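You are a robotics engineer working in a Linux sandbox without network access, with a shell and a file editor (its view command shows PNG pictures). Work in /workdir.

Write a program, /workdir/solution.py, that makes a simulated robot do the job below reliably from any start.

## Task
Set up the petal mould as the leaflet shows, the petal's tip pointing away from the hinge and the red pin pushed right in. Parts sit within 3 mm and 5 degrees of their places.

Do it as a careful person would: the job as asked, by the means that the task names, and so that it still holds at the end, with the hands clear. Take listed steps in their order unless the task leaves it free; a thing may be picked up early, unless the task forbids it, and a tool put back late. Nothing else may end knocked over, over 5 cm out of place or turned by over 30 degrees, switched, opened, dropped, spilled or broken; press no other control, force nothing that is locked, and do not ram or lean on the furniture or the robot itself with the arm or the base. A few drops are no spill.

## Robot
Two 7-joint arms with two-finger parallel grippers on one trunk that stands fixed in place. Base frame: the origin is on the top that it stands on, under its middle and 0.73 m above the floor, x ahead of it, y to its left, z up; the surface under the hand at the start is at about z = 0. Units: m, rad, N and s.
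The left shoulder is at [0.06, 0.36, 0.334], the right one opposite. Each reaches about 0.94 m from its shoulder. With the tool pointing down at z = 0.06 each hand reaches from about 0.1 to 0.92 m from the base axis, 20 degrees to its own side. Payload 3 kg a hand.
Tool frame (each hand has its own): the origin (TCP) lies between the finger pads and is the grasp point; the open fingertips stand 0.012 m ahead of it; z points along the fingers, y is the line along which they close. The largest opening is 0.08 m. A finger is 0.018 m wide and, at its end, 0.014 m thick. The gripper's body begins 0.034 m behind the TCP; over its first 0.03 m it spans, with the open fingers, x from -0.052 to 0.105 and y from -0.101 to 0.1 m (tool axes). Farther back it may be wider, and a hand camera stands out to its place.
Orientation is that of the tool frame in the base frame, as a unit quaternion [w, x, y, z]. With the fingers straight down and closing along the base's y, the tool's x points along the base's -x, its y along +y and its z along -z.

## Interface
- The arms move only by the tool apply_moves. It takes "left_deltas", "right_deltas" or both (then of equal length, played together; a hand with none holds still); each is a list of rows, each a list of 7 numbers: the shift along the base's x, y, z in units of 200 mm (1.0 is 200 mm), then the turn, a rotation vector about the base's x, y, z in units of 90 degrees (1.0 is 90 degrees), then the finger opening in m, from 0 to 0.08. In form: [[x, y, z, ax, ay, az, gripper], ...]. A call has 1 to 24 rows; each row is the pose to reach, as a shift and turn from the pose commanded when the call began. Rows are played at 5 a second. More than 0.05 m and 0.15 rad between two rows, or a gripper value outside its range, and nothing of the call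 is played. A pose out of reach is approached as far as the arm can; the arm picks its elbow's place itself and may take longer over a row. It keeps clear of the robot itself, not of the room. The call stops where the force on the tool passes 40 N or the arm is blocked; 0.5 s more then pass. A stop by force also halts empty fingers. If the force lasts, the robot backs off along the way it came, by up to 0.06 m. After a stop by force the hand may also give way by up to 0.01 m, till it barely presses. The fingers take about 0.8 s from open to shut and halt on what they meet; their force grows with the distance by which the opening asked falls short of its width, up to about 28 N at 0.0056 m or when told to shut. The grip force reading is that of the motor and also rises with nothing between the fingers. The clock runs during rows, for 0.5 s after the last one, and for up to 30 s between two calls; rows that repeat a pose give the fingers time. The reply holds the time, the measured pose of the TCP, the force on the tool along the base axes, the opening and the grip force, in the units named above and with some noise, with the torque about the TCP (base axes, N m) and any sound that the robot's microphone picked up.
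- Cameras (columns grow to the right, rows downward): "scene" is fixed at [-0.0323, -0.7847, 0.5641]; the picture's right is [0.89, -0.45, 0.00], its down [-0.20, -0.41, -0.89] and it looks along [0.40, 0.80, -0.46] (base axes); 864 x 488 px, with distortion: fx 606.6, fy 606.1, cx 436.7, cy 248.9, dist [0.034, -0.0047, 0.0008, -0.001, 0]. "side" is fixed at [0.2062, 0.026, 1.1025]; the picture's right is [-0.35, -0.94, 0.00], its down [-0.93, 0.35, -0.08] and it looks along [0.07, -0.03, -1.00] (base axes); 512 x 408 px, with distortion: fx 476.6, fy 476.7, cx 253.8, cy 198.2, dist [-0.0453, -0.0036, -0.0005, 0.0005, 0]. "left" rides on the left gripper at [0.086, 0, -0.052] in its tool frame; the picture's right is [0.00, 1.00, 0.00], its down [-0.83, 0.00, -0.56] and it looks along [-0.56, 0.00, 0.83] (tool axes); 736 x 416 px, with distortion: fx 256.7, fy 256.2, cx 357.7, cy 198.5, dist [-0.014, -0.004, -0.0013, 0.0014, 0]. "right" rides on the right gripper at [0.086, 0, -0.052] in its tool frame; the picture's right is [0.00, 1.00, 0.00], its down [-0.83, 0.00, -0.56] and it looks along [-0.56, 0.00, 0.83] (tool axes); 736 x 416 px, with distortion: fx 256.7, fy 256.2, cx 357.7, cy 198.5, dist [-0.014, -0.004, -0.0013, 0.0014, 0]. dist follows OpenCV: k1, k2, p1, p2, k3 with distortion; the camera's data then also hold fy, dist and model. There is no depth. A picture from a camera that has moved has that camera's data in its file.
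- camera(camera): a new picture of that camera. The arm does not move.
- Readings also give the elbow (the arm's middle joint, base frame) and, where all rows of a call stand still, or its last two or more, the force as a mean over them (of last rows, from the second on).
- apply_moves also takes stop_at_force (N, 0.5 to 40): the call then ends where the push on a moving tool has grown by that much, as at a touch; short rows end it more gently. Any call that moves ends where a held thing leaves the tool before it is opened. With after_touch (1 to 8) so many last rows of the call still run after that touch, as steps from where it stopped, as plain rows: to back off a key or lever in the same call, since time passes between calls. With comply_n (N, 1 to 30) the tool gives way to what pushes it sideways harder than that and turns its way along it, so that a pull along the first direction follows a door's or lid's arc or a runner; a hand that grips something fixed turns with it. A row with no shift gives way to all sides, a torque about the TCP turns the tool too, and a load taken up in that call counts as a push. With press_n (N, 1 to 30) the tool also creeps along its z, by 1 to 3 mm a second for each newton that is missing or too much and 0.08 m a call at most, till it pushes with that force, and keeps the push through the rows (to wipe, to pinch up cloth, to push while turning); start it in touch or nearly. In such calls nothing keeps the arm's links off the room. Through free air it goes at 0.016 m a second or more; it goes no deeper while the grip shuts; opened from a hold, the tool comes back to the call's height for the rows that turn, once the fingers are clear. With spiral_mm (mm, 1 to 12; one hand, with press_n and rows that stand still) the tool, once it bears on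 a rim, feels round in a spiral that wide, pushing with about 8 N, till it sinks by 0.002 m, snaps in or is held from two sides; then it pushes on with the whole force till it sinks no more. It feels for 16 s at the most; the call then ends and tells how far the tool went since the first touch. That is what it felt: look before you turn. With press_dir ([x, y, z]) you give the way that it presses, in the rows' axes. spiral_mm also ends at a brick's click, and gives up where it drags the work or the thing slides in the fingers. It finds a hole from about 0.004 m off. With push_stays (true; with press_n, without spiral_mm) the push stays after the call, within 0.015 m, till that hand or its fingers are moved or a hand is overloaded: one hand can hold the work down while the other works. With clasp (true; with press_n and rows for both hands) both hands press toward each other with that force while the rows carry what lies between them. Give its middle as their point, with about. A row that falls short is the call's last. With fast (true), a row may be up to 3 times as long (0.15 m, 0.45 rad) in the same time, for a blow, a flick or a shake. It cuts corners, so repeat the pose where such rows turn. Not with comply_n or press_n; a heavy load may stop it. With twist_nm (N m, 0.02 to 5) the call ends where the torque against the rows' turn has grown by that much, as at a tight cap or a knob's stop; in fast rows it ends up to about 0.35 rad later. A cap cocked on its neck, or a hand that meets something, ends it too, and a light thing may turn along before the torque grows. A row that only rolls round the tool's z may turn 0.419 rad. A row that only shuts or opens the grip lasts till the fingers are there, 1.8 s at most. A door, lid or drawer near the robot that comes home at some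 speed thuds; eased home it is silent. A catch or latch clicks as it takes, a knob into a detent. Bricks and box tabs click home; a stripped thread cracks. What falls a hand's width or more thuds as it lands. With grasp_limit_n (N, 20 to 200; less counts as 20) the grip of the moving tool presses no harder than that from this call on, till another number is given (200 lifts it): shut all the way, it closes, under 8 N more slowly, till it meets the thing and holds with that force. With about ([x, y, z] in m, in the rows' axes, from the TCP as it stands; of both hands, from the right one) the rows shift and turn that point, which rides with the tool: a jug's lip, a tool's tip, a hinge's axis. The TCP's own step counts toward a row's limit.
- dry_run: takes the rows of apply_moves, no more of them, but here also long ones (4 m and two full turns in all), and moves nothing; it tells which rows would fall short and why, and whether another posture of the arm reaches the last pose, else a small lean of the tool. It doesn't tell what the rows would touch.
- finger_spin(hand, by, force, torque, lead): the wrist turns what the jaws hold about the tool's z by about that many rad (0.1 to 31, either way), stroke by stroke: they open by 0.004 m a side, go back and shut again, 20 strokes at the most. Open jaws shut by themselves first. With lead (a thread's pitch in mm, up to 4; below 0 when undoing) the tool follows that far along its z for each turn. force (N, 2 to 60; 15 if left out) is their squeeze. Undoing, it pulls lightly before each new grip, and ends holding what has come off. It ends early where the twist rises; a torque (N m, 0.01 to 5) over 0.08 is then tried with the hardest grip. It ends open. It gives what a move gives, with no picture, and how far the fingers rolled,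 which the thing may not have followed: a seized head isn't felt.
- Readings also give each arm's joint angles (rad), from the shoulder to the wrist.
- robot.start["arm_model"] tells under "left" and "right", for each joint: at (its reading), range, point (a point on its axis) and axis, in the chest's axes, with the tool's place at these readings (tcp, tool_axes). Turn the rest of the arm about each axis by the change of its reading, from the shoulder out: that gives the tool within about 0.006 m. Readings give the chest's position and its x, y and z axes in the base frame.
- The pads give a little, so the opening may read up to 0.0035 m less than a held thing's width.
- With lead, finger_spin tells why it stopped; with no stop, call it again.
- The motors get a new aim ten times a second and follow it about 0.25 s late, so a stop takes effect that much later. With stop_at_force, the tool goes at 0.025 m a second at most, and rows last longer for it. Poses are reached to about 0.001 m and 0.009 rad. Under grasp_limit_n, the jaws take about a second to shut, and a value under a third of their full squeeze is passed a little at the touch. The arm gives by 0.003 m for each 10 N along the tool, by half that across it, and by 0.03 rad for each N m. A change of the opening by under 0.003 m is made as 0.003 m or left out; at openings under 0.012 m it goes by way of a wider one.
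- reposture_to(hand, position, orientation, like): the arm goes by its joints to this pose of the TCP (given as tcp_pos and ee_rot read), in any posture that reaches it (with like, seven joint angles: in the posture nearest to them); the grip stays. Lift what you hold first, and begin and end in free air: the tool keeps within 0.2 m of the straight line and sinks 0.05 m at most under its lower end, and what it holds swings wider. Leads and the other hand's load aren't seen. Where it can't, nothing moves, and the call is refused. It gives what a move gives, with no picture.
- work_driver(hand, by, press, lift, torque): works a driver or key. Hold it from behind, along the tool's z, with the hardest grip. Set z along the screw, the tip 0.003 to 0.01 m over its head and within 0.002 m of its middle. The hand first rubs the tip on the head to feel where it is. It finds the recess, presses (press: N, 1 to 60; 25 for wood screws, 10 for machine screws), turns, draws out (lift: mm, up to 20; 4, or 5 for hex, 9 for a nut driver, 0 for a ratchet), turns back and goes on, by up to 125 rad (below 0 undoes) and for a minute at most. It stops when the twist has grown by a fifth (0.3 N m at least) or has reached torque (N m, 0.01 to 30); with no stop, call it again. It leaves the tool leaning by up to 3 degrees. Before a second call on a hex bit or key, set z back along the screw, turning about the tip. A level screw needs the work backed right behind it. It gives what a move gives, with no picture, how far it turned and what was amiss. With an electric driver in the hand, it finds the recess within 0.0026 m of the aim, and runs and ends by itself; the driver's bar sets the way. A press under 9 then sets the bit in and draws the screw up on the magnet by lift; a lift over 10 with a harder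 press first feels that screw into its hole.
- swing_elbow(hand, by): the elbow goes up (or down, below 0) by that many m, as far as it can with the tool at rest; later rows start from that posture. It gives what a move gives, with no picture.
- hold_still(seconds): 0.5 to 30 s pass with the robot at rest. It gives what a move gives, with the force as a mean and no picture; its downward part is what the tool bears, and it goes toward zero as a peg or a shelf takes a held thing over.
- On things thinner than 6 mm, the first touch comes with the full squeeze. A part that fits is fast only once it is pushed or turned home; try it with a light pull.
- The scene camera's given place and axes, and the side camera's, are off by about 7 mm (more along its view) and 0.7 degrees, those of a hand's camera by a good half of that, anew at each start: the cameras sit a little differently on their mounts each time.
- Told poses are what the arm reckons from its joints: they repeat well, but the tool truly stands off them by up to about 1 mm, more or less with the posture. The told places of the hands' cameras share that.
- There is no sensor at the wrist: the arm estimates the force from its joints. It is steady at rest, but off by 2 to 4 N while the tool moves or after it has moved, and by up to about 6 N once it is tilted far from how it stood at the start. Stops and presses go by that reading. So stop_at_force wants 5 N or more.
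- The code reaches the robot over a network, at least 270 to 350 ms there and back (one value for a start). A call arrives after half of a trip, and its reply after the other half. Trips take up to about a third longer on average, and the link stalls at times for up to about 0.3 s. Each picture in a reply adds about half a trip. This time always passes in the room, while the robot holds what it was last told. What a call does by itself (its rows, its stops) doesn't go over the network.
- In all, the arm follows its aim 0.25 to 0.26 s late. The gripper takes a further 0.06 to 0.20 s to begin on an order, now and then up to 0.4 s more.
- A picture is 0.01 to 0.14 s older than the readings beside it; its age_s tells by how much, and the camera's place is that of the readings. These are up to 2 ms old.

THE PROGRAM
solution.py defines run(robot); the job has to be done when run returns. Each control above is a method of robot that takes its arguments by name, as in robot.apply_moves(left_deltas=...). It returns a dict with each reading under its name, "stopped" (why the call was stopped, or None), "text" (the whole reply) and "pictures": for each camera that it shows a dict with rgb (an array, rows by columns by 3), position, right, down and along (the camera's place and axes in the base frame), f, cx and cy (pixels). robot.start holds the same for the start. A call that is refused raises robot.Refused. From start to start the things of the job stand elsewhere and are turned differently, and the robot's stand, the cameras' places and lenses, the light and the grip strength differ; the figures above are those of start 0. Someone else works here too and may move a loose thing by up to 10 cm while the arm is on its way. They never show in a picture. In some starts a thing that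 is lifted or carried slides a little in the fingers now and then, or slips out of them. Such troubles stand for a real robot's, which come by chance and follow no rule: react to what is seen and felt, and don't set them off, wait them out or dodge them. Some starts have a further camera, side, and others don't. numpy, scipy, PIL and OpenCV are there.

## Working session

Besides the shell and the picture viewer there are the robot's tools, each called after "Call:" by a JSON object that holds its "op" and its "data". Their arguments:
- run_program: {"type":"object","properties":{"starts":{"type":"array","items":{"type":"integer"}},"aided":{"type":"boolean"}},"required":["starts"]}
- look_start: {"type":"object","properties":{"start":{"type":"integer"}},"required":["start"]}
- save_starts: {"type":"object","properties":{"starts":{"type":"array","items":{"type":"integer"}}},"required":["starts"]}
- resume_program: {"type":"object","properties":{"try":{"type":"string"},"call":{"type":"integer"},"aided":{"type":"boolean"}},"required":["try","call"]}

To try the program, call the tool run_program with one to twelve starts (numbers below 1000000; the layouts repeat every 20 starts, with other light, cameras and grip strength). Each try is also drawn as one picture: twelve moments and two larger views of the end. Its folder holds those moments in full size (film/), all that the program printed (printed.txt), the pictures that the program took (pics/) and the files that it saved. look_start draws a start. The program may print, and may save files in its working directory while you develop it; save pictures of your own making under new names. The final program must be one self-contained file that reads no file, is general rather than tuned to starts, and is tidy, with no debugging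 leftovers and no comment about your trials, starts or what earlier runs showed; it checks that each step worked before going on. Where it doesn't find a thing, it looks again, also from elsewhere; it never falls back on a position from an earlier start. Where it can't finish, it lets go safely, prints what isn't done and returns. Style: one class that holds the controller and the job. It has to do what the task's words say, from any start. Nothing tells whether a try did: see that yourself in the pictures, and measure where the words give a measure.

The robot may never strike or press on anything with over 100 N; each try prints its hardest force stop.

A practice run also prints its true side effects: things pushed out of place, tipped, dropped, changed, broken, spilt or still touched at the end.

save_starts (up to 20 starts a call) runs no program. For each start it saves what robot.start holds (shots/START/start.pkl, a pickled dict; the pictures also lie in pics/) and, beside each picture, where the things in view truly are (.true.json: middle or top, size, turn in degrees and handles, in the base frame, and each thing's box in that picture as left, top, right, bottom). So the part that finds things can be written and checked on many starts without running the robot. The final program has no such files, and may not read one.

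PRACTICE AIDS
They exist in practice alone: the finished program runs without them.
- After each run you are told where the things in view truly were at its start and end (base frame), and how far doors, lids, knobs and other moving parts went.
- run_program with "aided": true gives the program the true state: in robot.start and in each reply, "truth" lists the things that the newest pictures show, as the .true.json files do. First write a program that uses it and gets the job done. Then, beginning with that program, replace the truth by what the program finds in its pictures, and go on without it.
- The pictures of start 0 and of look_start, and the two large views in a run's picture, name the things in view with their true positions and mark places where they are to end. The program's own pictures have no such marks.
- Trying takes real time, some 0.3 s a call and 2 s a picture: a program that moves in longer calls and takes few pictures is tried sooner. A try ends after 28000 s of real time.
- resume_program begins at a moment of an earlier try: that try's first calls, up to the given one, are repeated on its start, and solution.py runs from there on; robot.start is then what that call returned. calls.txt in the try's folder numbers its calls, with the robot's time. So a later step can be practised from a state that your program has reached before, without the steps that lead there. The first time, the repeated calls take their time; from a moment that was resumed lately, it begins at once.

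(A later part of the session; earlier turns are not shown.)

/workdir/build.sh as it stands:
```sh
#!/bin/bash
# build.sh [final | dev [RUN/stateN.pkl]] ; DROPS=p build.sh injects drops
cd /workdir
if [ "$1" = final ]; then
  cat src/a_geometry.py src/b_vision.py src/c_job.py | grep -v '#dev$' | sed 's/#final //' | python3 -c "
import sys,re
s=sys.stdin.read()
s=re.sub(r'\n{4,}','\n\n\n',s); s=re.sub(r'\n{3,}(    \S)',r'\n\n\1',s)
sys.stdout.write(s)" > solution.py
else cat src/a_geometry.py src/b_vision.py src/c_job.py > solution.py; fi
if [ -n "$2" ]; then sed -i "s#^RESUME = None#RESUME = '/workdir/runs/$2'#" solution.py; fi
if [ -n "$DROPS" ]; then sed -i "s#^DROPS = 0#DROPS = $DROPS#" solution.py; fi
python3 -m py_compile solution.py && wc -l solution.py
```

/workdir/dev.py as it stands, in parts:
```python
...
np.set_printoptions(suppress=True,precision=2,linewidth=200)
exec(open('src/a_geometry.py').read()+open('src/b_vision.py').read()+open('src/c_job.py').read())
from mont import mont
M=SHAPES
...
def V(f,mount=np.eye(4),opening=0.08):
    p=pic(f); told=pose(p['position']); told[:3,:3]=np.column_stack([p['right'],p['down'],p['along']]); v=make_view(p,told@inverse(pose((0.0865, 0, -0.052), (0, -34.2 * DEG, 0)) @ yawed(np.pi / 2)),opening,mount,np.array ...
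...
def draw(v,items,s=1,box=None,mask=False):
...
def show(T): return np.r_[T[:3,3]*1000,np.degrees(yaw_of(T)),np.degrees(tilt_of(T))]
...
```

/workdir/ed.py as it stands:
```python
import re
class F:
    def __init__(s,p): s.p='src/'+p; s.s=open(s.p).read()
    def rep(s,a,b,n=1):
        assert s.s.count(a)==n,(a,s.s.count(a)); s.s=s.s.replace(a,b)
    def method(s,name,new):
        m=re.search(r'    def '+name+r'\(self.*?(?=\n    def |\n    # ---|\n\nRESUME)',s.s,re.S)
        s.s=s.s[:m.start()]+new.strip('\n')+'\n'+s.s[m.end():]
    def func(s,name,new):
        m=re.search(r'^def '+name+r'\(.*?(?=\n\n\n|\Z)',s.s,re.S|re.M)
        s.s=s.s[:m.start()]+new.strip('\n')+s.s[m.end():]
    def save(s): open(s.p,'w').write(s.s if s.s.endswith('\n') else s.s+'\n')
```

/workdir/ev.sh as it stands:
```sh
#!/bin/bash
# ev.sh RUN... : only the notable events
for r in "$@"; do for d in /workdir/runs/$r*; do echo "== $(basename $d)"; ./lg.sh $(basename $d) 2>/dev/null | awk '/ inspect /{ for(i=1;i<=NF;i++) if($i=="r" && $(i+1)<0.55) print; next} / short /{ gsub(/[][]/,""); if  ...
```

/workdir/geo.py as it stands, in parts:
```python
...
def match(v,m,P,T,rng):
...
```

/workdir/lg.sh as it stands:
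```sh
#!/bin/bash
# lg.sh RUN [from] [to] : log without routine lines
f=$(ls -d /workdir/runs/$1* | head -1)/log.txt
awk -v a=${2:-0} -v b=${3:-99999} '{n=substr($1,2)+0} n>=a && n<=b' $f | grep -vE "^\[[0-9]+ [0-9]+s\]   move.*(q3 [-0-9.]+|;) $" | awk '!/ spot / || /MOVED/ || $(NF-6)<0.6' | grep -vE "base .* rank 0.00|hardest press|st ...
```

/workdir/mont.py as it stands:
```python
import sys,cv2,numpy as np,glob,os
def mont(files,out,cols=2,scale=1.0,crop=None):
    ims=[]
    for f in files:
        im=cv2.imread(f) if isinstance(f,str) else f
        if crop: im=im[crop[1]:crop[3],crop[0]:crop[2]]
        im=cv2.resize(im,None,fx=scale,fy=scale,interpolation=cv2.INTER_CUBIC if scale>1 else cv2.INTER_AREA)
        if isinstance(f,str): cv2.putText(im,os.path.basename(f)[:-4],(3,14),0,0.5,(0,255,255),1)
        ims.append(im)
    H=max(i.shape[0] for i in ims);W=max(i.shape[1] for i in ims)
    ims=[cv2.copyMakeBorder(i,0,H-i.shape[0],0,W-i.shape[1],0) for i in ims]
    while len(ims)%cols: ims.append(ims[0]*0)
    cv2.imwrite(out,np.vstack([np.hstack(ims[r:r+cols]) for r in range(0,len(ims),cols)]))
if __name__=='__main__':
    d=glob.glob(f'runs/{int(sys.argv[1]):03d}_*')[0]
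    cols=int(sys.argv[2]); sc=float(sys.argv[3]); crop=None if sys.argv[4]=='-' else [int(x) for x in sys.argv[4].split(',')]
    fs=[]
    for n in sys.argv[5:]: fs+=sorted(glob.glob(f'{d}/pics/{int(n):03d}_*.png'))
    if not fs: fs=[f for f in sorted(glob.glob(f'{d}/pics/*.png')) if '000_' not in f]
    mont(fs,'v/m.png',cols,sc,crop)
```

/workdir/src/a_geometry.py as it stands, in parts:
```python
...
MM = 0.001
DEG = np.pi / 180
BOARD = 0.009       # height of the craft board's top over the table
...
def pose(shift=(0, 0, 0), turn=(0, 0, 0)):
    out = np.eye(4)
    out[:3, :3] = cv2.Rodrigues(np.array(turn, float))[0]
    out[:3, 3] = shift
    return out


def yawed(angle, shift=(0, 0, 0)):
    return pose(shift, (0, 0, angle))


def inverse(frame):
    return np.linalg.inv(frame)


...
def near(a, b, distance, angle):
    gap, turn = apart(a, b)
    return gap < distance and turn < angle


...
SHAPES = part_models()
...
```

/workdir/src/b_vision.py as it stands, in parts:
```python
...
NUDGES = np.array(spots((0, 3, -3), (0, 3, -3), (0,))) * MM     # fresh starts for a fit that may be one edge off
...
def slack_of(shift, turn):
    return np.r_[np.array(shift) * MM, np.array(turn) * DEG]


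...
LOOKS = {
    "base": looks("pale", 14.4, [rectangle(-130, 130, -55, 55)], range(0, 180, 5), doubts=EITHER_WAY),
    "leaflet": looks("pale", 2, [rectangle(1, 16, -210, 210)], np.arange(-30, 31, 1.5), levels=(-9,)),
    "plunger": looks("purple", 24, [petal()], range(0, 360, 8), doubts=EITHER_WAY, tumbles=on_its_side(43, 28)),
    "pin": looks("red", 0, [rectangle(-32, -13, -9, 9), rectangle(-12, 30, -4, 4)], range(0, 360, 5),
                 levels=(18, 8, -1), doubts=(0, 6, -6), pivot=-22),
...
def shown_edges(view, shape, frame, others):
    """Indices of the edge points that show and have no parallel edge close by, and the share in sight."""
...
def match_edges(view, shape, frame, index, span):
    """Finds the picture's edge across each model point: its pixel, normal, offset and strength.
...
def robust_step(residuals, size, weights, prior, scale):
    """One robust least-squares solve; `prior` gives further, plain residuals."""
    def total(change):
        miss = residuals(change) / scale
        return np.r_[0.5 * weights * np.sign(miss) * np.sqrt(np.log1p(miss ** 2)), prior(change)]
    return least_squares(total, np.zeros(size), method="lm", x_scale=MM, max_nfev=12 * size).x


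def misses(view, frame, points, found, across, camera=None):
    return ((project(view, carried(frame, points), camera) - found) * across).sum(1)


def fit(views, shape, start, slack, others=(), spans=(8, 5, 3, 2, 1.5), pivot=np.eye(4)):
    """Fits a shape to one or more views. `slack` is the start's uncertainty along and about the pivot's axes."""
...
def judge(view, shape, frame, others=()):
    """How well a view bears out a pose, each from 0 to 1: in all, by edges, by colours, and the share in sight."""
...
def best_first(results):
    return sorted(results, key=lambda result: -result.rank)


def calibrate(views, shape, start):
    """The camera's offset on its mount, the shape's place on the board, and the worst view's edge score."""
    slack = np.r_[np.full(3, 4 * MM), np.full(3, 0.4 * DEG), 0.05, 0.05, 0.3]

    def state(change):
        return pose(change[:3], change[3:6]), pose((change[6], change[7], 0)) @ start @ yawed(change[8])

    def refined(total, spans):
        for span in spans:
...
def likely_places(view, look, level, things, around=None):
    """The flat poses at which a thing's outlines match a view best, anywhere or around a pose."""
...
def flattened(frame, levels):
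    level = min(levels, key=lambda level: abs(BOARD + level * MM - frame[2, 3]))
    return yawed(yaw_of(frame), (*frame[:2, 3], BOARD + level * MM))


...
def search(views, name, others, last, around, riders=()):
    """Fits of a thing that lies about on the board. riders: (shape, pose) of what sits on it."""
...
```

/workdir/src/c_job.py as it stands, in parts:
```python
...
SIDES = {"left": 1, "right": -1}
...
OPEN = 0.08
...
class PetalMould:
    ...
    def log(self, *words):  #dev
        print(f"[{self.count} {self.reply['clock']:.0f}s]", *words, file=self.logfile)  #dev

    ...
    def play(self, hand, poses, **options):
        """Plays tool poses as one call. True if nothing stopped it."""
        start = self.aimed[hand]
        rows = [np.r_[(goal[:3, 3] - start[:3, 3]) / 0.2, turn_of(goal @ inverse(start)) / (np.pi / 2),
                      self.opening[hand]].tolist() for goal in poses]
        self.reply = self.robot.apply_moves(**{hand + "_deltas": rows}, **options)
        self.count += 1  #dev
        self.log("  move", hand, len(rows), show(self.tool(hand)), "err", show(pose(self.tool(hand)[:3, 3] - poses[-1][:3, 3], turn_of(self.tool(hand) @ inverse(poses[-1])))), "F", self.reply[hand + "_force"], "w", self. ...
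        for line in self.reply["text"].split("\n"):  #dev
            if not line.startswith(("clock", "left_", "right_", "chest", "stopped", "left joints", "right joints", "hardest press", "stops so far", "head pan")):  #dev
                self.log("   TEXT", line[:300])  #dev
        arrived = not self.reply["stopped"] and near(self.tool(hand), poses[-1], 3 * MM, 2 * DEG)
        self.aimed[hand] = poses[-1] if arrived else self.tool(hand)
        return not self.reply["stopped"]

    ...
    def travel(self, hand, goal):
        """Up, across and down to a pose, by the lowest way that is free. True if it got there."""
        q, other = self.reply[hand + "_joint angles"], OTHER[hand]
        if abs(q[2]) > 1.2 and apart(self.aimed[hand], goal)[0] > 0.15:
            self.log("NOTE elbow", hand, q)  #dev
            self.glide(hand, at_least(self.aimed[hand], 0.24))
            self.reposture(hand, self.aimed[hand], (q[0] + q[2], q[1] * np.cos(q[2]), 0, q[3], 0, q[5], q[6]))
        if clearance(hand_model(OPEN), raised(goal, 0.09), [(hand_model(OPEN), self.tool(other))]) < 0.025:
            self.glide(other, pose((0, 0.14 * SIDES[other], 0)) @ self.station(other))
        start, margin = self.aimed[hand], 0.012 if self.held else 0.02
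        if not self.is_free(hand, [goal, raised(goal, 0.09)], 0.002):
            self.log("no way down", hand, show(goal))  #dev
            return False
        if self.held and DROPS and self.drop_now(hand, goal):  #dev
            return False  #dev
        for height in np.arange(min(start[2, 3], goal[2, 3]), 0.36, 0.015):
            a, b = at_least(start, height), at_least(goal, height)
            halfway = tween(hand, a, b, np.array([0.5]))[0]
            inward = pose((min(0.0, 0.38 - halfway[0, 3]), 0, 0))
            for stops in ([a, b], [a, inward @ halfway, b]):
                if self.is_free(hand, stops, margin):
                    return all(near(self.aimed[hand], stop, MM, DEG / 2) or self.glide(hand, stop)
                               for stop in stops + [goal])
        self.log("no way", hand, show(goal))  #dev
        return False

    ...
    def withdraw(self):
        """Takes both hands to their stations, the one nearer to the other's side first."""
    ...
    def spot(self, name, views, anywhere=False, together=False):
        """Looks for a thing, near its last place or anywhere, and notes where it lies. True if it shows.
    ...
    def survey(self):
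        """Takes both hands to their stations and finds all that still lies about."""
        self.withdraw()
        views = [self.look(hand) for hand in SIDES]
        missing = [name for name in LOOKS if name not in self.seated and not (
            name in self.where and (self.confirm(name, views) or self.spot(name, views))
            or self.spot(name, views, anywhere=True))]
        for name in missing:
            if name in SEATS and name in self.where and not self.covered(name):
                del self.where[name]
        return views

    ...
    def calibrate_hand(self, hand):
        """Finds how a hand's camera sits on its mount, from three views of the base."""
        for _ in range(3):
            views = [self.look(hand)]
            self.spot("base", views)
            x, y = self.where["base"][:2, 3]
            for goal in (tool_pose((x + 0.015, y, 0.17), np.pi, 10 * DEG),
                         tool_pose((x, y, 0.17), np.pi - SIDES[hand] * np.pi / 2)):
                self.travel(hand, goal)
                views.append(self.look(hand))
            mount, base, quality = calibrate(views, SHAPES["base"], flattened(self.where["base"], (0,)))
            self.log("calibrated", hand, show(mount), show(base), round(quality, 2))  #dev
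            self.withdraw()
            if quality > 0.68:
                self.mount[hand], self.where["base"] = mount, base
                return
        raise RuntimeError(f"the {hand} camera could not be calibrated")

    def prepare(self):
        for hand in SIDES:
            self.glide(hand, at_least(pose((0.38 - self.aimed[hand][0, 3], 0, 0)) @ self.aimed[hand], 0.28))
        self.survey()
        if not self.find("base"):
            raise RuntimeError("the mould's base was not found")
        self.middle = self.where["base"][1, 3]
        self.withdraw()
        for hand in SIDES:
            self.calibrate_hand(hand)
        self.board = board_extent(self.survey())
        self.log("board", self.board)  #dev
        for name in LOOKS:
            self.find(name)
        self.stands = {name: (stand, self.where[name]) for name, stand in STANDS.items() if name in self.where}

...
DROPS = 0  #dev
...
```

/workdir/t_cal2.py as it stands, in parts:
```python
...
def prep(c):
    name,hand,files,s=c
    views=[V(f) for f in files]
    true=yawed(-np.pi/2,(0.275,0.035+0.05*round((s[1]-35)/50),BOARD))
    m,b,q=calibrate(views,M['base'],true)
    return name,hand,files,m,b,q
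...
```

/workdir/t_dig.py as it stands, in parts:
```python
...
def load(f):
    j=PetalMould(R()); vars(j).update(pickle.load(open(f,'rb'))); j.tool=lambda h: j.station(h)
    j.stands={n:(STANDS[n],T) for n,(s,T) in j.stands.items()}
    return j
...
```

```bash
cd /workdir && python3 - <<'E'
from ed import F
f=F('b_vision.py')
f.func('calibrate','''
def base_as_seen(view, start):
    """Where one view alone puts the base, though its camera may sit well off its told place."""
    places = [place @ doubt for level in (0, 8, -8, 16, -16) for doubt in LOOKS["base"].doubts
              for place in likely_places(view, LOOKS["base"], BOARD + level * MM, (), start)[:1]]
    starts = [start] + [place for place in places if near(place, start, 0.05, 10 * DEG)]
    slack = slack_of((6, 6, 6), (0.5, 0.5, 2))
    return best_first([fit([view], SHAPES["base"], frame, slack, (), (10, 7, 5, 3, 2)) for frame in starts])[0].pose


def calibrate(views, start):
    """The camera's offset on its mount, the base's place on the board, and the worst view's edge score."""
    shape, slack = SHAPES["base"], np.r_[np.full(3, 4 * MM), np.full(3, 0.4 * DEG), 0.05, 0.05, 0.3]

    def state(change):
        return pose(change[:3], change[3:6]), pose((change[6], change[7], 0)) @ start @ yawed(change[8])

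    def stepped(total, frames, span):
        matches = []
        for view, frame in zip(views, frames):
            index, _ = shown_edges(view, shape, frame, ())
            matches.append((view, shape.points[index], *match_edges(view, shape, frame, index, span)))

        def residuals(change):
            offset, place = state(total + change)
            return np.concatenate([misses(view, place, *match[:3], view.told @ offset) for view, *match in matches])

        return total + robust_step(residuals, 9, 0.4 * np.concatenate([match[5] for match in matches]),
                                   lambda change: (total + change) / slack, max(0.5, span / 3))

    def mounted(total):
        mount, frame = state(total)
        for view in views:
            view.camera = view.told @ mount
        return mount, frame

    def refined(total):
        for span in (4, 3, 2, 1.5, 1.5):
            total = stepped(total, [mounted(total)[1]] * len(views), span)
        mount, frame = mounted(total)
        return mount, frame, min(judge(view, shape, frame)[1] for view in views)

    mounted(np.zeros(9))
    rough = stepped(np.zeros(9), [base_as_seen(view, start) for view in views], 4)
    nudges = [np.r_[shift @ views[0].told[:3, :3], 0, 0, 0, shift[:2], 0] for shift in NUDGES]
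    return max((refined(rough + nudge) for nudge in nudges), key=lambda result: result[2])
''')
f.save()
f=F('c_job.py'); f.rep('calibrate(views, SHAPES["base"], ','calibrate(views, '); f.save()
E
sed -i "s/calibrate(views,M\['base'\],/calibrate(views,/" t_cal.py t_cal2.py; time python3 t_cal2.py 1.6 0
```

```text
Still running in the background as job /tmp/bash_jobs.1000/797d878d99af (pid 6981).
```

```bash
cat /tmp/bash_jobs.1000/797d878d99af/std*
```

```text
real	11m17.859s
user	21m44.655s
sys	0m0.580s
015_start46 left off [  5.1   8.5 -20.4  -0.1   0.5   0.6] spot 0.46 err 5.8 q 0.39/0.83
015_start50 left off [ -8.3  -6.4 -10.9  -0.2  -1.1  -0.1] spot 0.39 err 6.8 q 0.38/0.76
015_start50 right off [ -3.9   1.2 -13.3   0.3   0.5  -0.2] spot 0.40 err 0.0 q 0.79/0.79
015_start53 left off [-0.   5.   5.9  0.3  0.8 -0.6] spot 0.56 err 9.9 q 0.56/0.81
016_start60 left off [-2.9  3.   8.3  0.5  0.9 -0.2] spot 0.56 err 10.0 q 0.56/0.84
016_start63 left off [-1.7  5.8 11.2  0.2  0.2 -0.2] spot 0.57 err 9.8 q 0.58/0.84
017_start37 left off [ -9.2 -14.5   9.2   0.8   0.6  -0.2] spot 0.46 err 4.6 q 0.42/0.80
021_start83 left off [-4.7 -0.9 10.   0.8 -0.2  0.6] spot 0.58 err 10.0 q 0.55/0.84
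022_start86 right off [ 3.4  1.6 21.3 -0.5 -0.8  0.5] spot 0.38 err 0.0 q 0.87/0.87
70 bad 7 time 18.726480177470616
```

```bash
cd /workdir && cat > t1.py <<'E'
from dev import *
C=[c for c in pickle.load(open('cal.pkl','rb')) if c[-1]>0.7]
ims=[]
for i,c in enumerate(C):
    name,hand,files,m,b,q=c
    if hand!='left' or name not in('015_start53','016_start60','015_start46'): continue
    rng=np.random.default_rng(i)
    off=pose(rng.normal(size=3)*np.array([3,3,5])*1.6*MM,rng.normal(size=3)*0.3*1.6*DEG)
    views=[V(f) for f in files]
    for v in views: v.told=v.told@m@inverse(off); v.camera=v.told
    r=best_first(search(views[:1],'base',[],None,None))[0]; st=flattened(r.pose,(0,)); print(name,show(st))
    row=[]
    for v in views:
        t=time.time(); T=base_as_seen(v,st); true=v.told@inverse(v.told@off)@b
        print('  ',show(T),show(true),np.round(judge(v,M['base'],T),2),np.round(judge(v,M['base'],true),2),round(time.time()-t,1))
        row.append(cv2.resize(draw(v,[(M['base'],T)]),None,fx=.6,fy=.6,interpolation=cv2.INTER_AREA))
    ims.append(np.hstack(row))
cv2.imwrite('v/m.png',np.vstack(ims))
E
python3 t1.py
```

```text
015_start46 [280.36  34.72   9.    90.16   0.  ]
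   [275.09  19.26  -9.93  90.33   0.76] [275.12  24.29  -9.22 -89.61   0.67] [0.64 0.7  1.   0.72] [0.79 0.83 1.   0.84] 4.0
   [274.61  33.73 -12.59  90.32   0.3 ] [274.64  26.25 -13.04 -89.67   0.71] [0.38 0.38 1.   0.97] [0.82 0.83 1.   0.97] 4.4
   [266.41  39.74 -12.17  90.11   0.2 ] [266.53  30.11 -12.75 -89.81   0.77] [0.38 0.39 1.   0.88] [0.82 0.86 1.   0.82] 4.2
015_start53 [267.14  27.45   9.    89.06   0.  ]
   [266.29  26.94  15.35  89.06   0.56] [266.42  31.1   15.54 -90.87   0.63] [0.66 0.72 1.   0.7 ] [0.79 0.83 1.   0.82] 4.0
   [269.77  21.07  12.44  89.16   0.29] [269.9   31.06  12.61 -90.91   0.58] [0.48 0.57 0.86 0.97] [0.84 0.85 1.   0.97] 4.2
   [272.91  30.39  12.03  88.94   0.57] [273.16  40.04  11.56 -90.98   0.46] [0.49 0.63 0.81 0.9 ] [0.77 0.81 1.   0.82] 4.1
016_start60 [268.57  18.6    9.    89.34   0.  ]
   [268.44  30.04  19.49  89.4    0.52] [268.55  34.45  19.66 -90.46   0.91] [0.69 0.75 1.   0.71] [0.81 0.84 1.   0.85] 4.0
   [269.4   25.4   15.71  89.53   0.55] [269.43  35.38  15.83 -90.53   0.88] [0.49 0.58 0.85 0.97] [0.84 0.85 1.   0.97] 4.4
   [273.2   31.32  15.    89.29   0.79] [273.38  41.27  14.97 -90.65   0.79] [0.53 0.68 0.8  0.9 ] [0.8  0.84 1.   0.83] 4.3
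```

View /workdir/v/m.png

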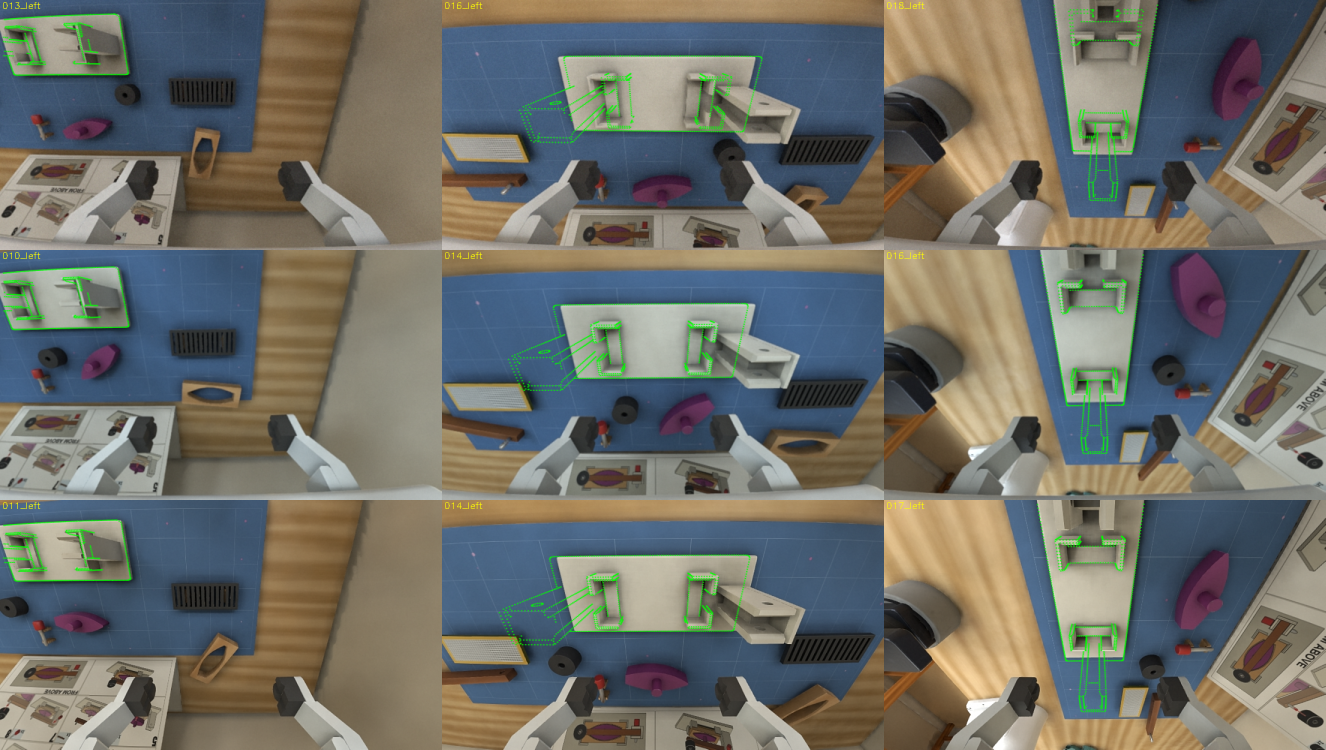

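```bash
cd /workdir && python3 - <<'E'
from ed import F
f=F('b_vision.py')
f.func('base_as_seen','''
def base_as_seen(views, around):
    """Where each view by itself puts the base, though the camera may sit well off its told place."""
    look, slack, either_way = LOOKS["base"], slack_of((6, 6, 6), (0.5, 0.5, 2)), ([], [])
    for view in views:
        places = [place for level in (0, 10, -10) for place in likely_places(view, look, BOARD + level * MM, (), around)[:1]]
        for doubt, results in zip(look.doubts, either_way):
            starts = [start for place in [around] + places for start in (place, place @ yawed(np.pi))
                      if near(start, around @ doubt, np.inf, np.pi / 2)]
            results += best_first([fit([view], SHAPES["base"], start, slack, (), (10, 7, 5, 3, 2)) for start in starts])[:1]
    return [result.pose for result in max(either_way, key=lambda results: sum(result.rank for result in results))]
''')
f.rep('def calibrate(views, start):','def calibrate(views, around):')
f.rep('''    shape, slack = SHAPES["base"], np.r_[np.full(3, 4 * MM), np.full(3, 0.4 * DEG), 0.05, 0.05, 0.3]
''','''    shape, slack = SHAPES["base"], np.r_[np.full(3, 4 * MM), np.full(3, 0.4 * DEG), 0.05, 0.05, 0.3]
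    seen = base_as_seen(views, around)
    start = flattened(seen[1], (0,))
''')
f.rep('''    mounted(np.zeros(9))
    rough = stepped(np.zeros(9), [base_as_seen(view, start) for view in views], 4)
''','''    rough = stepped(np.zeros(9), seen, 4)
''')
f.save()
f=F('c_job.py'); f.rep('''            self.spot("base", views)
            x, y''','''            x, y''')
f.rep('''                self.mount[hand], self.where["base"] = mount, base
                return
''','''                self.mount[hand], self.where["base"] = mount, base
                return
            self.survey()
''')
f.rep('''            self.withdraw()
            if quality > 0.68:
                self.mount[hand], self.where["base"] = mount, base
                return
            self.survey()
''','''            if quality > 0.68:
                self.mount[hand], self.where["base"] = mount, base
                return
            self.survey()
''')
f.rep('''        self.withdraw()
        for hand in SIDES:
            self.calibrate_hand(hand)
''','''        for hand in SIDES:
            self.withdraw()
            self.calibrate_hand(hand)
''')
f.save()
E
time timeout 570 python3 t_cal2.py 1.6 0
```

```text
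015_start46 left off [  5.1   8.5 -20.4  -0.1   0.5   0.6] spot 0.46 err 6.7 q 0.31/0.83
015_start50 left off [ -8.3  -6.4 -10.9  -0.2  -1.1  -0.1] spot 0.39 err 0.0 q 0.76/0.76
015_start50 right off [ -3.9   1.2 -13.3   0.3   0.5  -0.2] spot 0.40 err 0.1 q 0.79/0.79
022_start86 right off [ 3.4  1.6 21.3 -0.5 -0.8  0.5] spot 0.38 err 0.0 q 0.87/0.87
70 bad 1 time 11.484296444484166
real	6m56.742s
user	13m20.946s
sys	0m0.594s
```

```bash
cd /workdir; ./ev.sh 022_start82 | tail -40; ./ev.sh 022_start81 022_start86
```

```text
== 022_start82
37 NOTE dropping grid [353,93,87,-0,0,90]
46 spot grid [354,92,27,-4,2,88] r 0.84 M
46 NOTE study grid
66 aside grid False
66 NOTE put aside grid [0,0,0,0,0,0] [422,130,9,0,0,90]
125 NOTE dropping sieve [296,30,73,-0,-0,90]
134 spot sieve [291,23,50,-15,-18,88] r 0.71 M
134 NOTE study sieve
138 way sieve right [3,-1,5,5,157,29] 0.07 0.22 ROUGH
148 NOTE study sieve
153 way sieve right [18,0,2,0,-176,-33] 0.07 0.44 ROUGH
166 move right 1 [289,29,58,127,-126,1] w 0.0057 held thing left the tool
174 spot sieve [303,-16,23,23,27,86] r 0.37 M
174 spot sieve [287,27,19,0,0,90] r 0.30 M
174 NOTE looking for sieve
176 spot sieve [301,-11,33,17,12,89] r 0.23 e 0.56 c 0.59 s 1.00 
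177 NOTE looking for sieve
179 spot sieve [307,57,62,2,-2,89] r 0.24 e 0.63 c 0.54 s 0.98 
180 NOTE looking for sieve
182 spot sieve [314,40,86,1,-1,89] r 0.21 e 0.58 c 0.54 s 0.98 
183 NOTE looking for sieve
185 spot sieve [319,-388,19,0,0,0] r 0.12 e 0.29 c 0.46 s 0.77 
186 NOTE looking for sieve
188 spot sieve [153,660,19,0,0,-0] r 0.26 e 0.38 c 0.76 s 0.65 
189 NOTE looking for sieve
191 spot sieve [680,-511,49,28,26,87] r 0.22 e 0.43 c 0.75 s 0.88 
192 NOTE looking for sieve
194 spot sieve [162,244,19,0,0,89] r 0.15 e 0.25 c 0.63 s 0.74 
195 NOTE looking for sieve
197 spot sieve [161,75,19,0,0,90] r 0.15 e 0.24 c 0.61 s 0.98 
== 022_start81
32 no way down left [355,124,81,-122,-122,-11]
32 NOTE dropping grid [364,318,38,0,0,90]
41 spot grid [362,319,18,0,0,89] r 0.90 M
88 NOTE dropping sieve [306,29,76,-0,0,89]
97 spot sieve [296,61,78,-14,-19,88] r 0.59 M
101 spot sieve [293,29,47,-18,-17,88] r 0.81 M
101 way sieve right [-2,0,2,0,176,35] 0.07 0.47 ROUGH
112 aside sieve False
112 NOTE put aside sieve [0,0,17,-10,10,0] [312,-172,9,0,0,180]
115 move right 4 [308,-171,55,168,-5,-14] w 0.0174 held thing left the tool
122 spot sieve [315,-171,9,0,0,4] r 0.82 M
150 NOTE study deckle
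154 spot deckle [488,359,8,0,-0,126] r 0.84 M
164 aside deckle [472,367,9,0,0,90]
186 NOTE dropping deckle [408,249,48,0,-0,28]
195 spot deckle [408,248,9,0,0,28] r 0.85 M
237 NOTE dropping plunger [299,28,83,0,0,-89]
246 spot plunger [301,34,59,0,0,-90] r 0.73 M
287 move right 6 [476,-267,120,-1,-175,0] w 0.0 held thing left the tool
287 NOTE dropping lever [525,-269,101,7,0,178]
296 spot lever [521,-272,9,0,0,178] r 0.90 M
343 NOTE dropping pin [359,6,78,-0,0,0]
352 spot pin [366,-3,27,0,0,-2] r 0.69 M
352 NOTE study pin
356 spot pin [365,3,16,-0,5,0] r 0.65 M
356 way pin left [4,-0,7,-179,0,-9] 0.024 1.5 ROUGH
369 aside pin False
369 NOTE put aside pin [0,0,0,0,0,0] [412,7,17,0,0,0]
382 spot pin [415,-3,27,0,0,-6] r 0.71 M
387 spot pin [416,6,16,-1,7,0] r 0.59 M
425 NOTE dropping weight [387,24,156,0,0,-174]
434 spot weight [388,24,9,0,0,-176] r 0.93 M
== 022_start86
33 no way down left [355,115,83,-122,-122,-10]
33 NOTE dropping grid [364,319,38,-0,0,89]
42 spot grid [364,319,18,0,0,90] r 0.88 M
110 spot deckle [521,317,8,-0,6,-10] r 0.76 M
123 aside deckle [455,327,9,0,0,-60]
151 NOTE dropping deckle [324,29,81,0,0,-89]
160 spot deckle [388,30,9,0,0,-89] r 0.84 M
160 NOTE study deckle
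177 aside deckle [435,-152,9,0,0,0]
231 NOTE dropping plunger [365,31,99,-0,0,-115]
240 spot plunger [365,31,8,0,0,-115] r 0.83 M
```

```bash
cd /workdir && sed -n '/^\[148 /,/^\[174 /p' runs/022_start82/log.txt | sed -E 's/ q \[.*elbow \[[^]]*\]//; s/err \[[^]]*\]//' | cut -c1-170; python3 ov.py 022_start82 3 1 180,40,600,330 153 160 163 174 176 179 182; cat ov.py
```

```text
[148 371s] state saved
[148 371s] NOTE study sieve
[149 377s]   move left 17 [335.6, 163.0, 208.3, -120.7, -120.8, -13.4]  F [-0.1, -2.0, 1.3] w 0.0801 ; 
[150 381s]   move left 17 [290.6, -24.4, 135.9, 179.1, 0.2, 15.3]  F [-0.9, -1.1, -1.3] w 0.0801 ; 
[152 383s]   move left 5 [290.5, 24.9, 136.3, 179.0, 0.2, 15.3]  F [0.2, -0.4, -2.5] w 0.0801 ; 
[153 383s] spot sieve 153 [291.3, 25.1, 46.7, -16.6, -17.1, 88.5] rank 0.66 e 0.82 c 0.93 s 0.99 
[153 383s] way sieve right [18.1, 0.3, 2.2, 0.1, -176.5, -33.5] 0.07 0.44 ROUGH
[154 395s]   move left 17 [335.5, 258.3, 208.5, -120.6, -120.9, -13.6]  F [-0.3, -1.0, 0.1] w 0.0801 ; 
[155 399s]   move left 17 [379.4, 491.0, 280.3, 0.2, -165.1, -0.0]  F [0.7, -1.6, 0.1] w 0.0801 ; 
[156 404s]   move right 17 [240.7, 24.6, 258.1, 121.3, -122.4, 10.7]  F [1.6, 0.4, -0.9] w 0.0801 ; 
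[158 407s]   move right 8 [291.0, 24.2, 138.3, 121.5, -122.5, 10.6]  F [-2.3, -0.5, -0.3] w 0.0801 ; 
[159 407s] spot sieve 159 [290.9, 25.2, 50.1, -16.4, -19.8, 88.2] rank 0.61 e 0.73 c 0.97 s 1.00 
[160 412s]   move right 1 [290.8, 24.2, 138.4, 121.6, -122.5, 10.6]  F [-2.1, -0.5, -0.3] w 0.0699 ; 
[161 414s]   move right 5 [289.3, 28.1, 108.8, 127.4, -127.2, 0.5]  F [-0.3, 1.1, 0.4] w 0.0699 ; 
[162 415s]   move right 4 [289.5, 28.4, 93.7, 127.4, -127.0, -0.4]  F [-0.7, 0.4, 2.2] w 0.0699 ; 
[163 418s]   move right 5 [289.3, 28.8, 53.3, 127.4, -127.0, -0.4]  F [-1.8, 0.6, 2.3] w 0.0699 ; 
[164 418s] check 164 [-1.2, 1.5, -2.3, 0.0, 1.8, 0.7] rank 0.69 e 0.79 c 0.92 s 0.83
[165 420s]   move right 4 [288.8, 27.5, 50.4, 126.5, -126.1, 2.1]  F [-1.8, 0.5, 0.2] w 0.0699 ; 
[166 423s]   move right 1 [289.0, 29.7, 58.9, 127.2, -126.3, 1.1]  F [0.1, 0.6, 0.0] w 0.0057 ; stopped in row 1 (right hand): the held thing left the tool; the commanded
[167 425s]   move right 1 [288.9, 29.7, 59.0, 127.3, -126.4, 1.1]  F [0.0, 0.5, -1.1] w 0.0696 ; 
[168 426s]   move right 5 [289.5, 30.3, 98.6, 127.3, -126.4, 1.1]  F [-0.2, 1.5, -2.7] w 0.0696 ; 
[169 429s]   move right 7 [289.2, 30.2, 209.9, 127.3, -126.4, 1.1]  F [-0.1, 0.3, -3.2] w 0.0696 ; 
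[170 431s]   reposture right [0.3, -0.3, -0.0, -0.4, 0.1, 0.1] q [0.39, -0.46, -0.15, 2.63, 0.01, 1.21, 0.26] ; 
[171 432s]   move right 1 [379.7, -269.5, 280.1, 0.2, -165.1, -0.3]  F [-1.7, 2.5, -0.6] w 0.0798 ; 
[172 433s]   reposture left [0.2, -0.6, -0.0, -0.2, 0.1, -0.1] q [0.29, -0.5, -0.26, 2.66, -0.11, 1.24, 0.13] ; 
[174 433s] spot sieve 173 [303.9, -16.1, 23.2, 23.3, 27.0, 86.9] rank 0.37 e 0.73 c 0.88 s 0.56 MOVED
"""ov.py RUN cols scale crop|- n n n : overlays of fitted models on the run's pictures"""
from dev import *
import sys,pickle
d=glob.glob(f'runs/{int(sys.argv[1]):03d}_*')[0] if sys.argv[1].isdigit() else glob.glob(f'runs/{sys.argv[1]}')[0]
cols=int(sys.argv[2]); sc=float(sys.argv[3]); box=None if sys.argv[4]=='-' else [int(x) for x in sys.argv[4].split(',')]
S=pickle.load(open(d+'/shots.pkl','rb'))
cams=[int(l.split()[0]) for l in open(d+'/calls.txt') if 'camera' in l]
pics=[f for f in sorted(glob.glob(d+'/pics/*.png'),key=lambda f:int(f.split('/')[-1].split('_')[0])) if '/000_' not in f]
ims=[]
for a in sys.argv[5:]:
    n=int(a.rstrip('r')); f=pics[cams.index(n)-len(cams)]
    ss=[s for s in S if s[0]==n]
    v=V(f,opening=ss[0][2] if ss else 0.08); items={}
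    for s in ss: v.camera=s[1]; items.update(dict(s[3]))
    v.name=str(n)
    ims.append(draw(v,[] if a.endswith('r') else [(M[k],T) for k,T in items.items()],sc,box))
mont(ims,'v/m.png',cols)Traceback (most recent call last):
  File "/workdir/ov.py", line 11, in <module>
    n=int(a.rstrip('r')); f=pics[cams.index(n)-len(cams)]
                                 ~~~~~~~~~~^^^
ValueError: 160 is not in list
```

View /workdir/v/m.png

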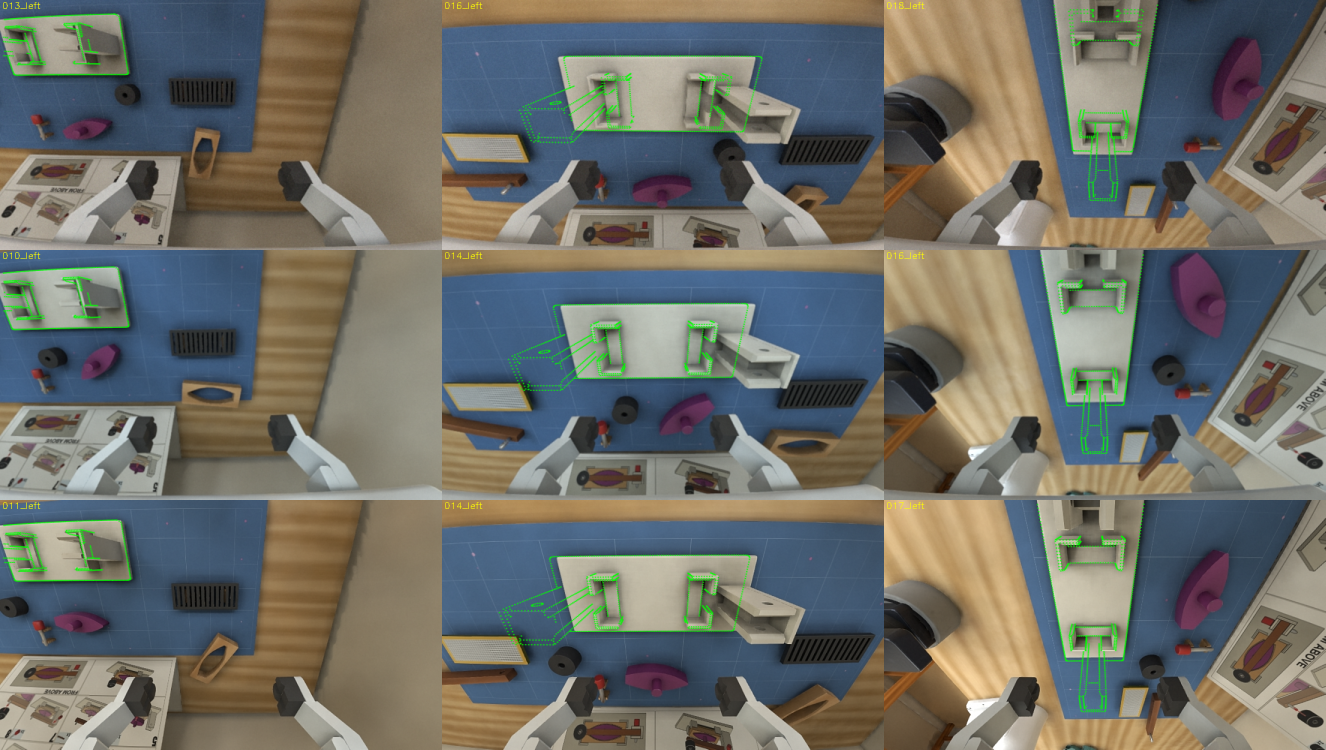

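```bash
cd /workdir && python3 ov.py 022_start82 3 1 150,0,590,300 153 159 164 176r 179r 182r
```

```text
(no output)
```

View /workdir/v/m.png

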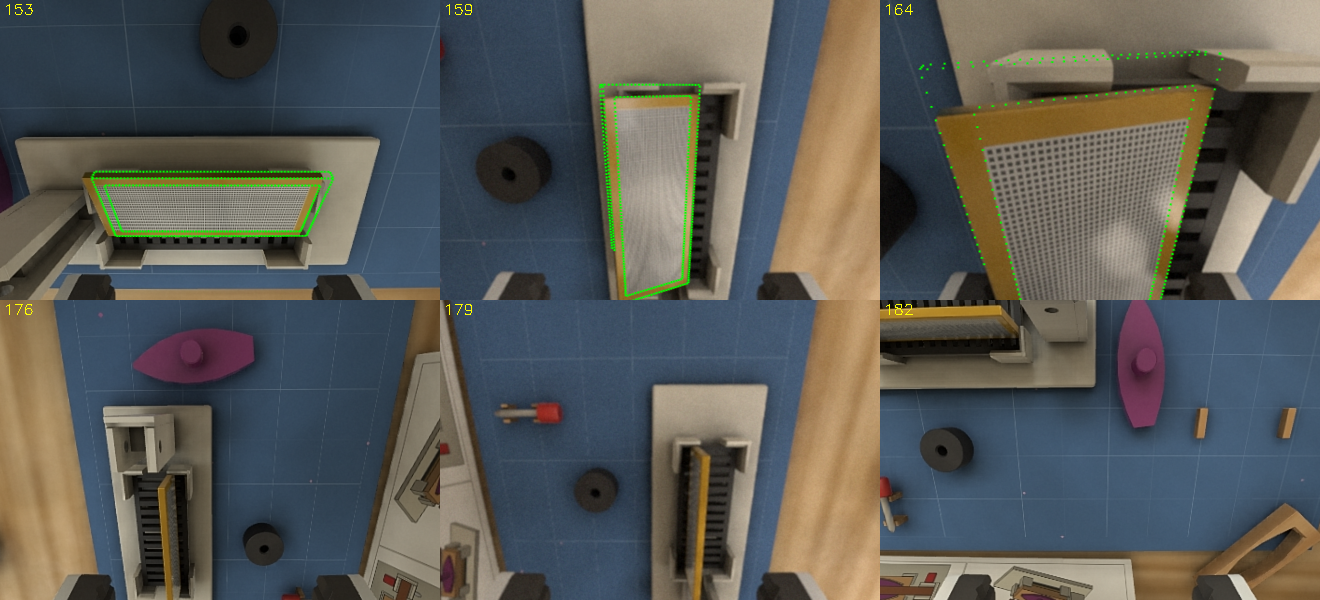

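```bash
cd /workdir && cat > slips.py <<'E'
import glob,re,sys
import numpy as np
for f in sorted(glob.glob('runs/*/log.txt')):
    L=open(f).read().split('\n'); part=None; start=None; path=0; prev=None; rough=False; t0=0
    for i,l in enumerate(L):
        m=re.search(r'\] way (\w+) ',l)
        if m: part=m[1]; rough='ROUGH' in l
        m=re.search(r'^\[(\d+) (\d+)s\]\s+move (\w+) (\d+) \[(.*?)\].* w ([\d.]+)',l)
        if ' check ' in l: start=prev; path=0; t0=int(re.search(r'(\d+)s\]',l)[1]); n=0
        if m:
            p=np.array(eval('['+m[5]+']'))[:3]
            if prev is not None: path+=np.linalg.norm(p-prev)
            if 'left the tool' in l and start is not None:
                print(f.split('/')[1],m[1],part,'R'*rough,'from',start.round().astype(int),'at',p.round().astype(int),'path %.0f'%path,'t',int(m[2])-t0,'w',m[6],re.search(r'row \d+',l)[0],'of',m[4])
            prev=p
E
python3 slips.py
```

```text
006_start7 32 grid  from [364 294  32] at [364 293  52] path 22 t 8 w 0.0273 row 4 of 4
006_start7 50 grid  from [362 294  32] at [364 294  52] path 22 t 7 w 0.0315 row 4 of 4
008_start11 141 deckle  from [501 392  26] at [472 318  58] path 101 t 6 w 0.0376 row 5 of 22
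008_start11 167 deckle  from [494 369  26] at [494 367  46] path 812 t 33 w 0.0 row 20 of 21
009_start11 109 deckle  from [511 398  27] at [483 350 151] path 1451 t 58 w 0.0 row 18 of 22
009_start11 200 deckle  from [464 318  30] at [465 317  49] path 1427 t 63 w 0.032 row 7 of 7
009_start11 644 pin  from [425 -69  31] at [424 -69 141] path 1355 t 73 w 0.0 row 13 of 13
012_start11 83 deckle  from [511 397  26] at [512 398  46] path 22 t 6 w 0.0304 row 4 of 4
012_start11 173 pin  from [426 -70  31] at [425 -69 142] path 113 t 8 w 0.0 row 6 of 6
012_start11 228 weight  from [ 410 -137   25] at [ 398 -119   74] path 57 t 6 w 0.0156 row 4 of 17
015_start41 82 deckle  from [487 361  25] at [487 361  45] path 21 t 4 w 0.0026 row 4 of 4
015_start41 143 plunger  from [434 102  49] at [414  87  85] path 50 t 6 w 0.0 row 5 of 19
015_start41 241 weight  from [484 227  25] at [436 163  89] path 121 t 9 w 0.0 row 9 of 20
015_start45 163 lever  from [ 476 -228   24] at [ 476 -228   59] path 35 t 5 w 0.0 row 4 of 4
015_start45 247 lever  from [ 436 -212   24] at [ 414 -154   75] path 91 t 6 w 0.0 row 7 of 14
015_start52 35 grid  from [364 346  32] at [357 175 143] path 283 t 13 w 0.0409 row 17 of 17
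017_start37 33 grid  from [367 294  32] at [367 294 112] path 80 t 6 w 0.0433 row 5 of 5
017_start37 75 sieve  from [ 366 -260   32] at [356 -63  86] path 220 t 7 w 0.0372 row 8 of 13
017_start37 153 plunger  from [410 232  49] at [406 220  88] path 48 t 6 w 0.0 row 3 of 17
017_start39 59 sieve  from [ 366 -210   31] at [350  80 102] path 316 t 8 w 0.0011 row 13 of 13
017_start39 158 plunger  from [448 115  50] at [420 105  88] path 56 t 8 w 0.0 row 7 of 24
017_start39 197 lever  from [ 428 -245   24] at [ 393 -108  100] path 173 t 7 w 0.0 row 14 of 17
017_start39 236 pin  from [427 -20  31] at [427 -20 141] path 110 t 7 w 0.0 row 6 of 6
017_start45 33 grid  from [366 346  32] at [366 346 157] path 125 t 6 w 0.0 row 7 of 7
017_start45 206 pin  from [425 -68  31] at [186 131 121] path 441 t 14 w 0.0 row 4 of 4
017_start45 484 pin  from [118 131  15] at [191 137 134] path 280 t 23 w 0.0 row 4 of 4
017_start72 71 sieve  from [ 368 -257   32] at [291  28  87] path 577 t 29 w 0.0049 row 4 of 6
019_start39 63 sieve  from [ 366 -211   31] at [ 366 -211   51] path 20 t 4 w 0.0285 row 4 of 4
019_start52 141 lever  from [ 441 -237   23] at [ 449 -230   46] path 32 t 6 w 0.0 row 5 of 8
021_start85 106 deckle  from [497 359  25] at [497 360  46] path 21 t 6 w 0.0418 row 4 of 4
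021_start85 211 lever  from [ 415 -180   24] at [ 415 -180   44] path 21 t 4 w 0.0 row 4 of 4
022_start81 115 sieve R from [292  34  53] at [ 308 -172   55] path 270 t 16 w 0.0174 row 4 of 4
022_start81 287 lever  from [ 477 -268   27] at [ 476 -267  120] path 93 t 6 w 0.0 row 4 of 6
022_start82 166 sieve R from [289  29  53] at [289  30  59] path 12 t 5 w 0.0057 row 1 of 1
```

```bash
cd /workdir && python3 - <<'E'
from ed import F
import re
f=F('c_job.py')
f.rep('''        if self.held and DROPS and self.drop_now(hand, goal):  #dev
            return False  #dev
''','')
f.method('drop_now','''
    def drop_now(self, hand, rows):  #dev
        if not hasattr(self, "rng"):  #dev
            self.rng, self.dropped = np.random.default_rng(int(abs(self.mount["left"][0, 3]) * 1e7)), {}  #dev
        held = self.held  #dev
        if not hasattr(held, "left"):  #dev
            held.left = np.inf if self.dropped.get(held.name) or self.rng.random() > DROPS else 0.02 + self.rng.exponential(0.12)  #dev
        last = np.zeros(3)  #dev
        for i, row in enumerate(rows):  #dev
            held.left -= 0.2 * np.linalg.norm(np.array(row[:3]) - last)  #dev
            last = np.array(row[:3])  #dev
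            if held.left < 0:  #dev
                held.left, self.dropped[held.name], self.opening[hand] = np.inf, 1, round(min(OPEN, held.width + 0.012), 3)  #dev
                rows[:] = rows[:min(i + 2, 21)]  #dev
                rows += [list(rows[-1]) for _ in range(3)]  #dev
                for later in rows[min(i, len(rows) - 4):]:  #dev
                    later[6] = self.opening[hand]  #dev
                self.log("NOTE dropping", held.name)  #dev
                return True  #dev
        return False  #dev
''')
f.rep('''        self.reply = self.robot.apply_moves(**{hand + "_deltas": rows}, **options)
''','''        dropped = DROPS and self.held and not options and self.drop_now(hand, rows)  #dev
        self.reply = self.robot.apply_moves(**{hand + "_deltas": rows}, **options)
        if dropped:  #dev
            self.reply["stopped"] = "dropped on purpose, left the tool"  #dev
''')
f.save()
E
DROPS=0.7 ./build.sh
```

```text
1723 solution.py
```

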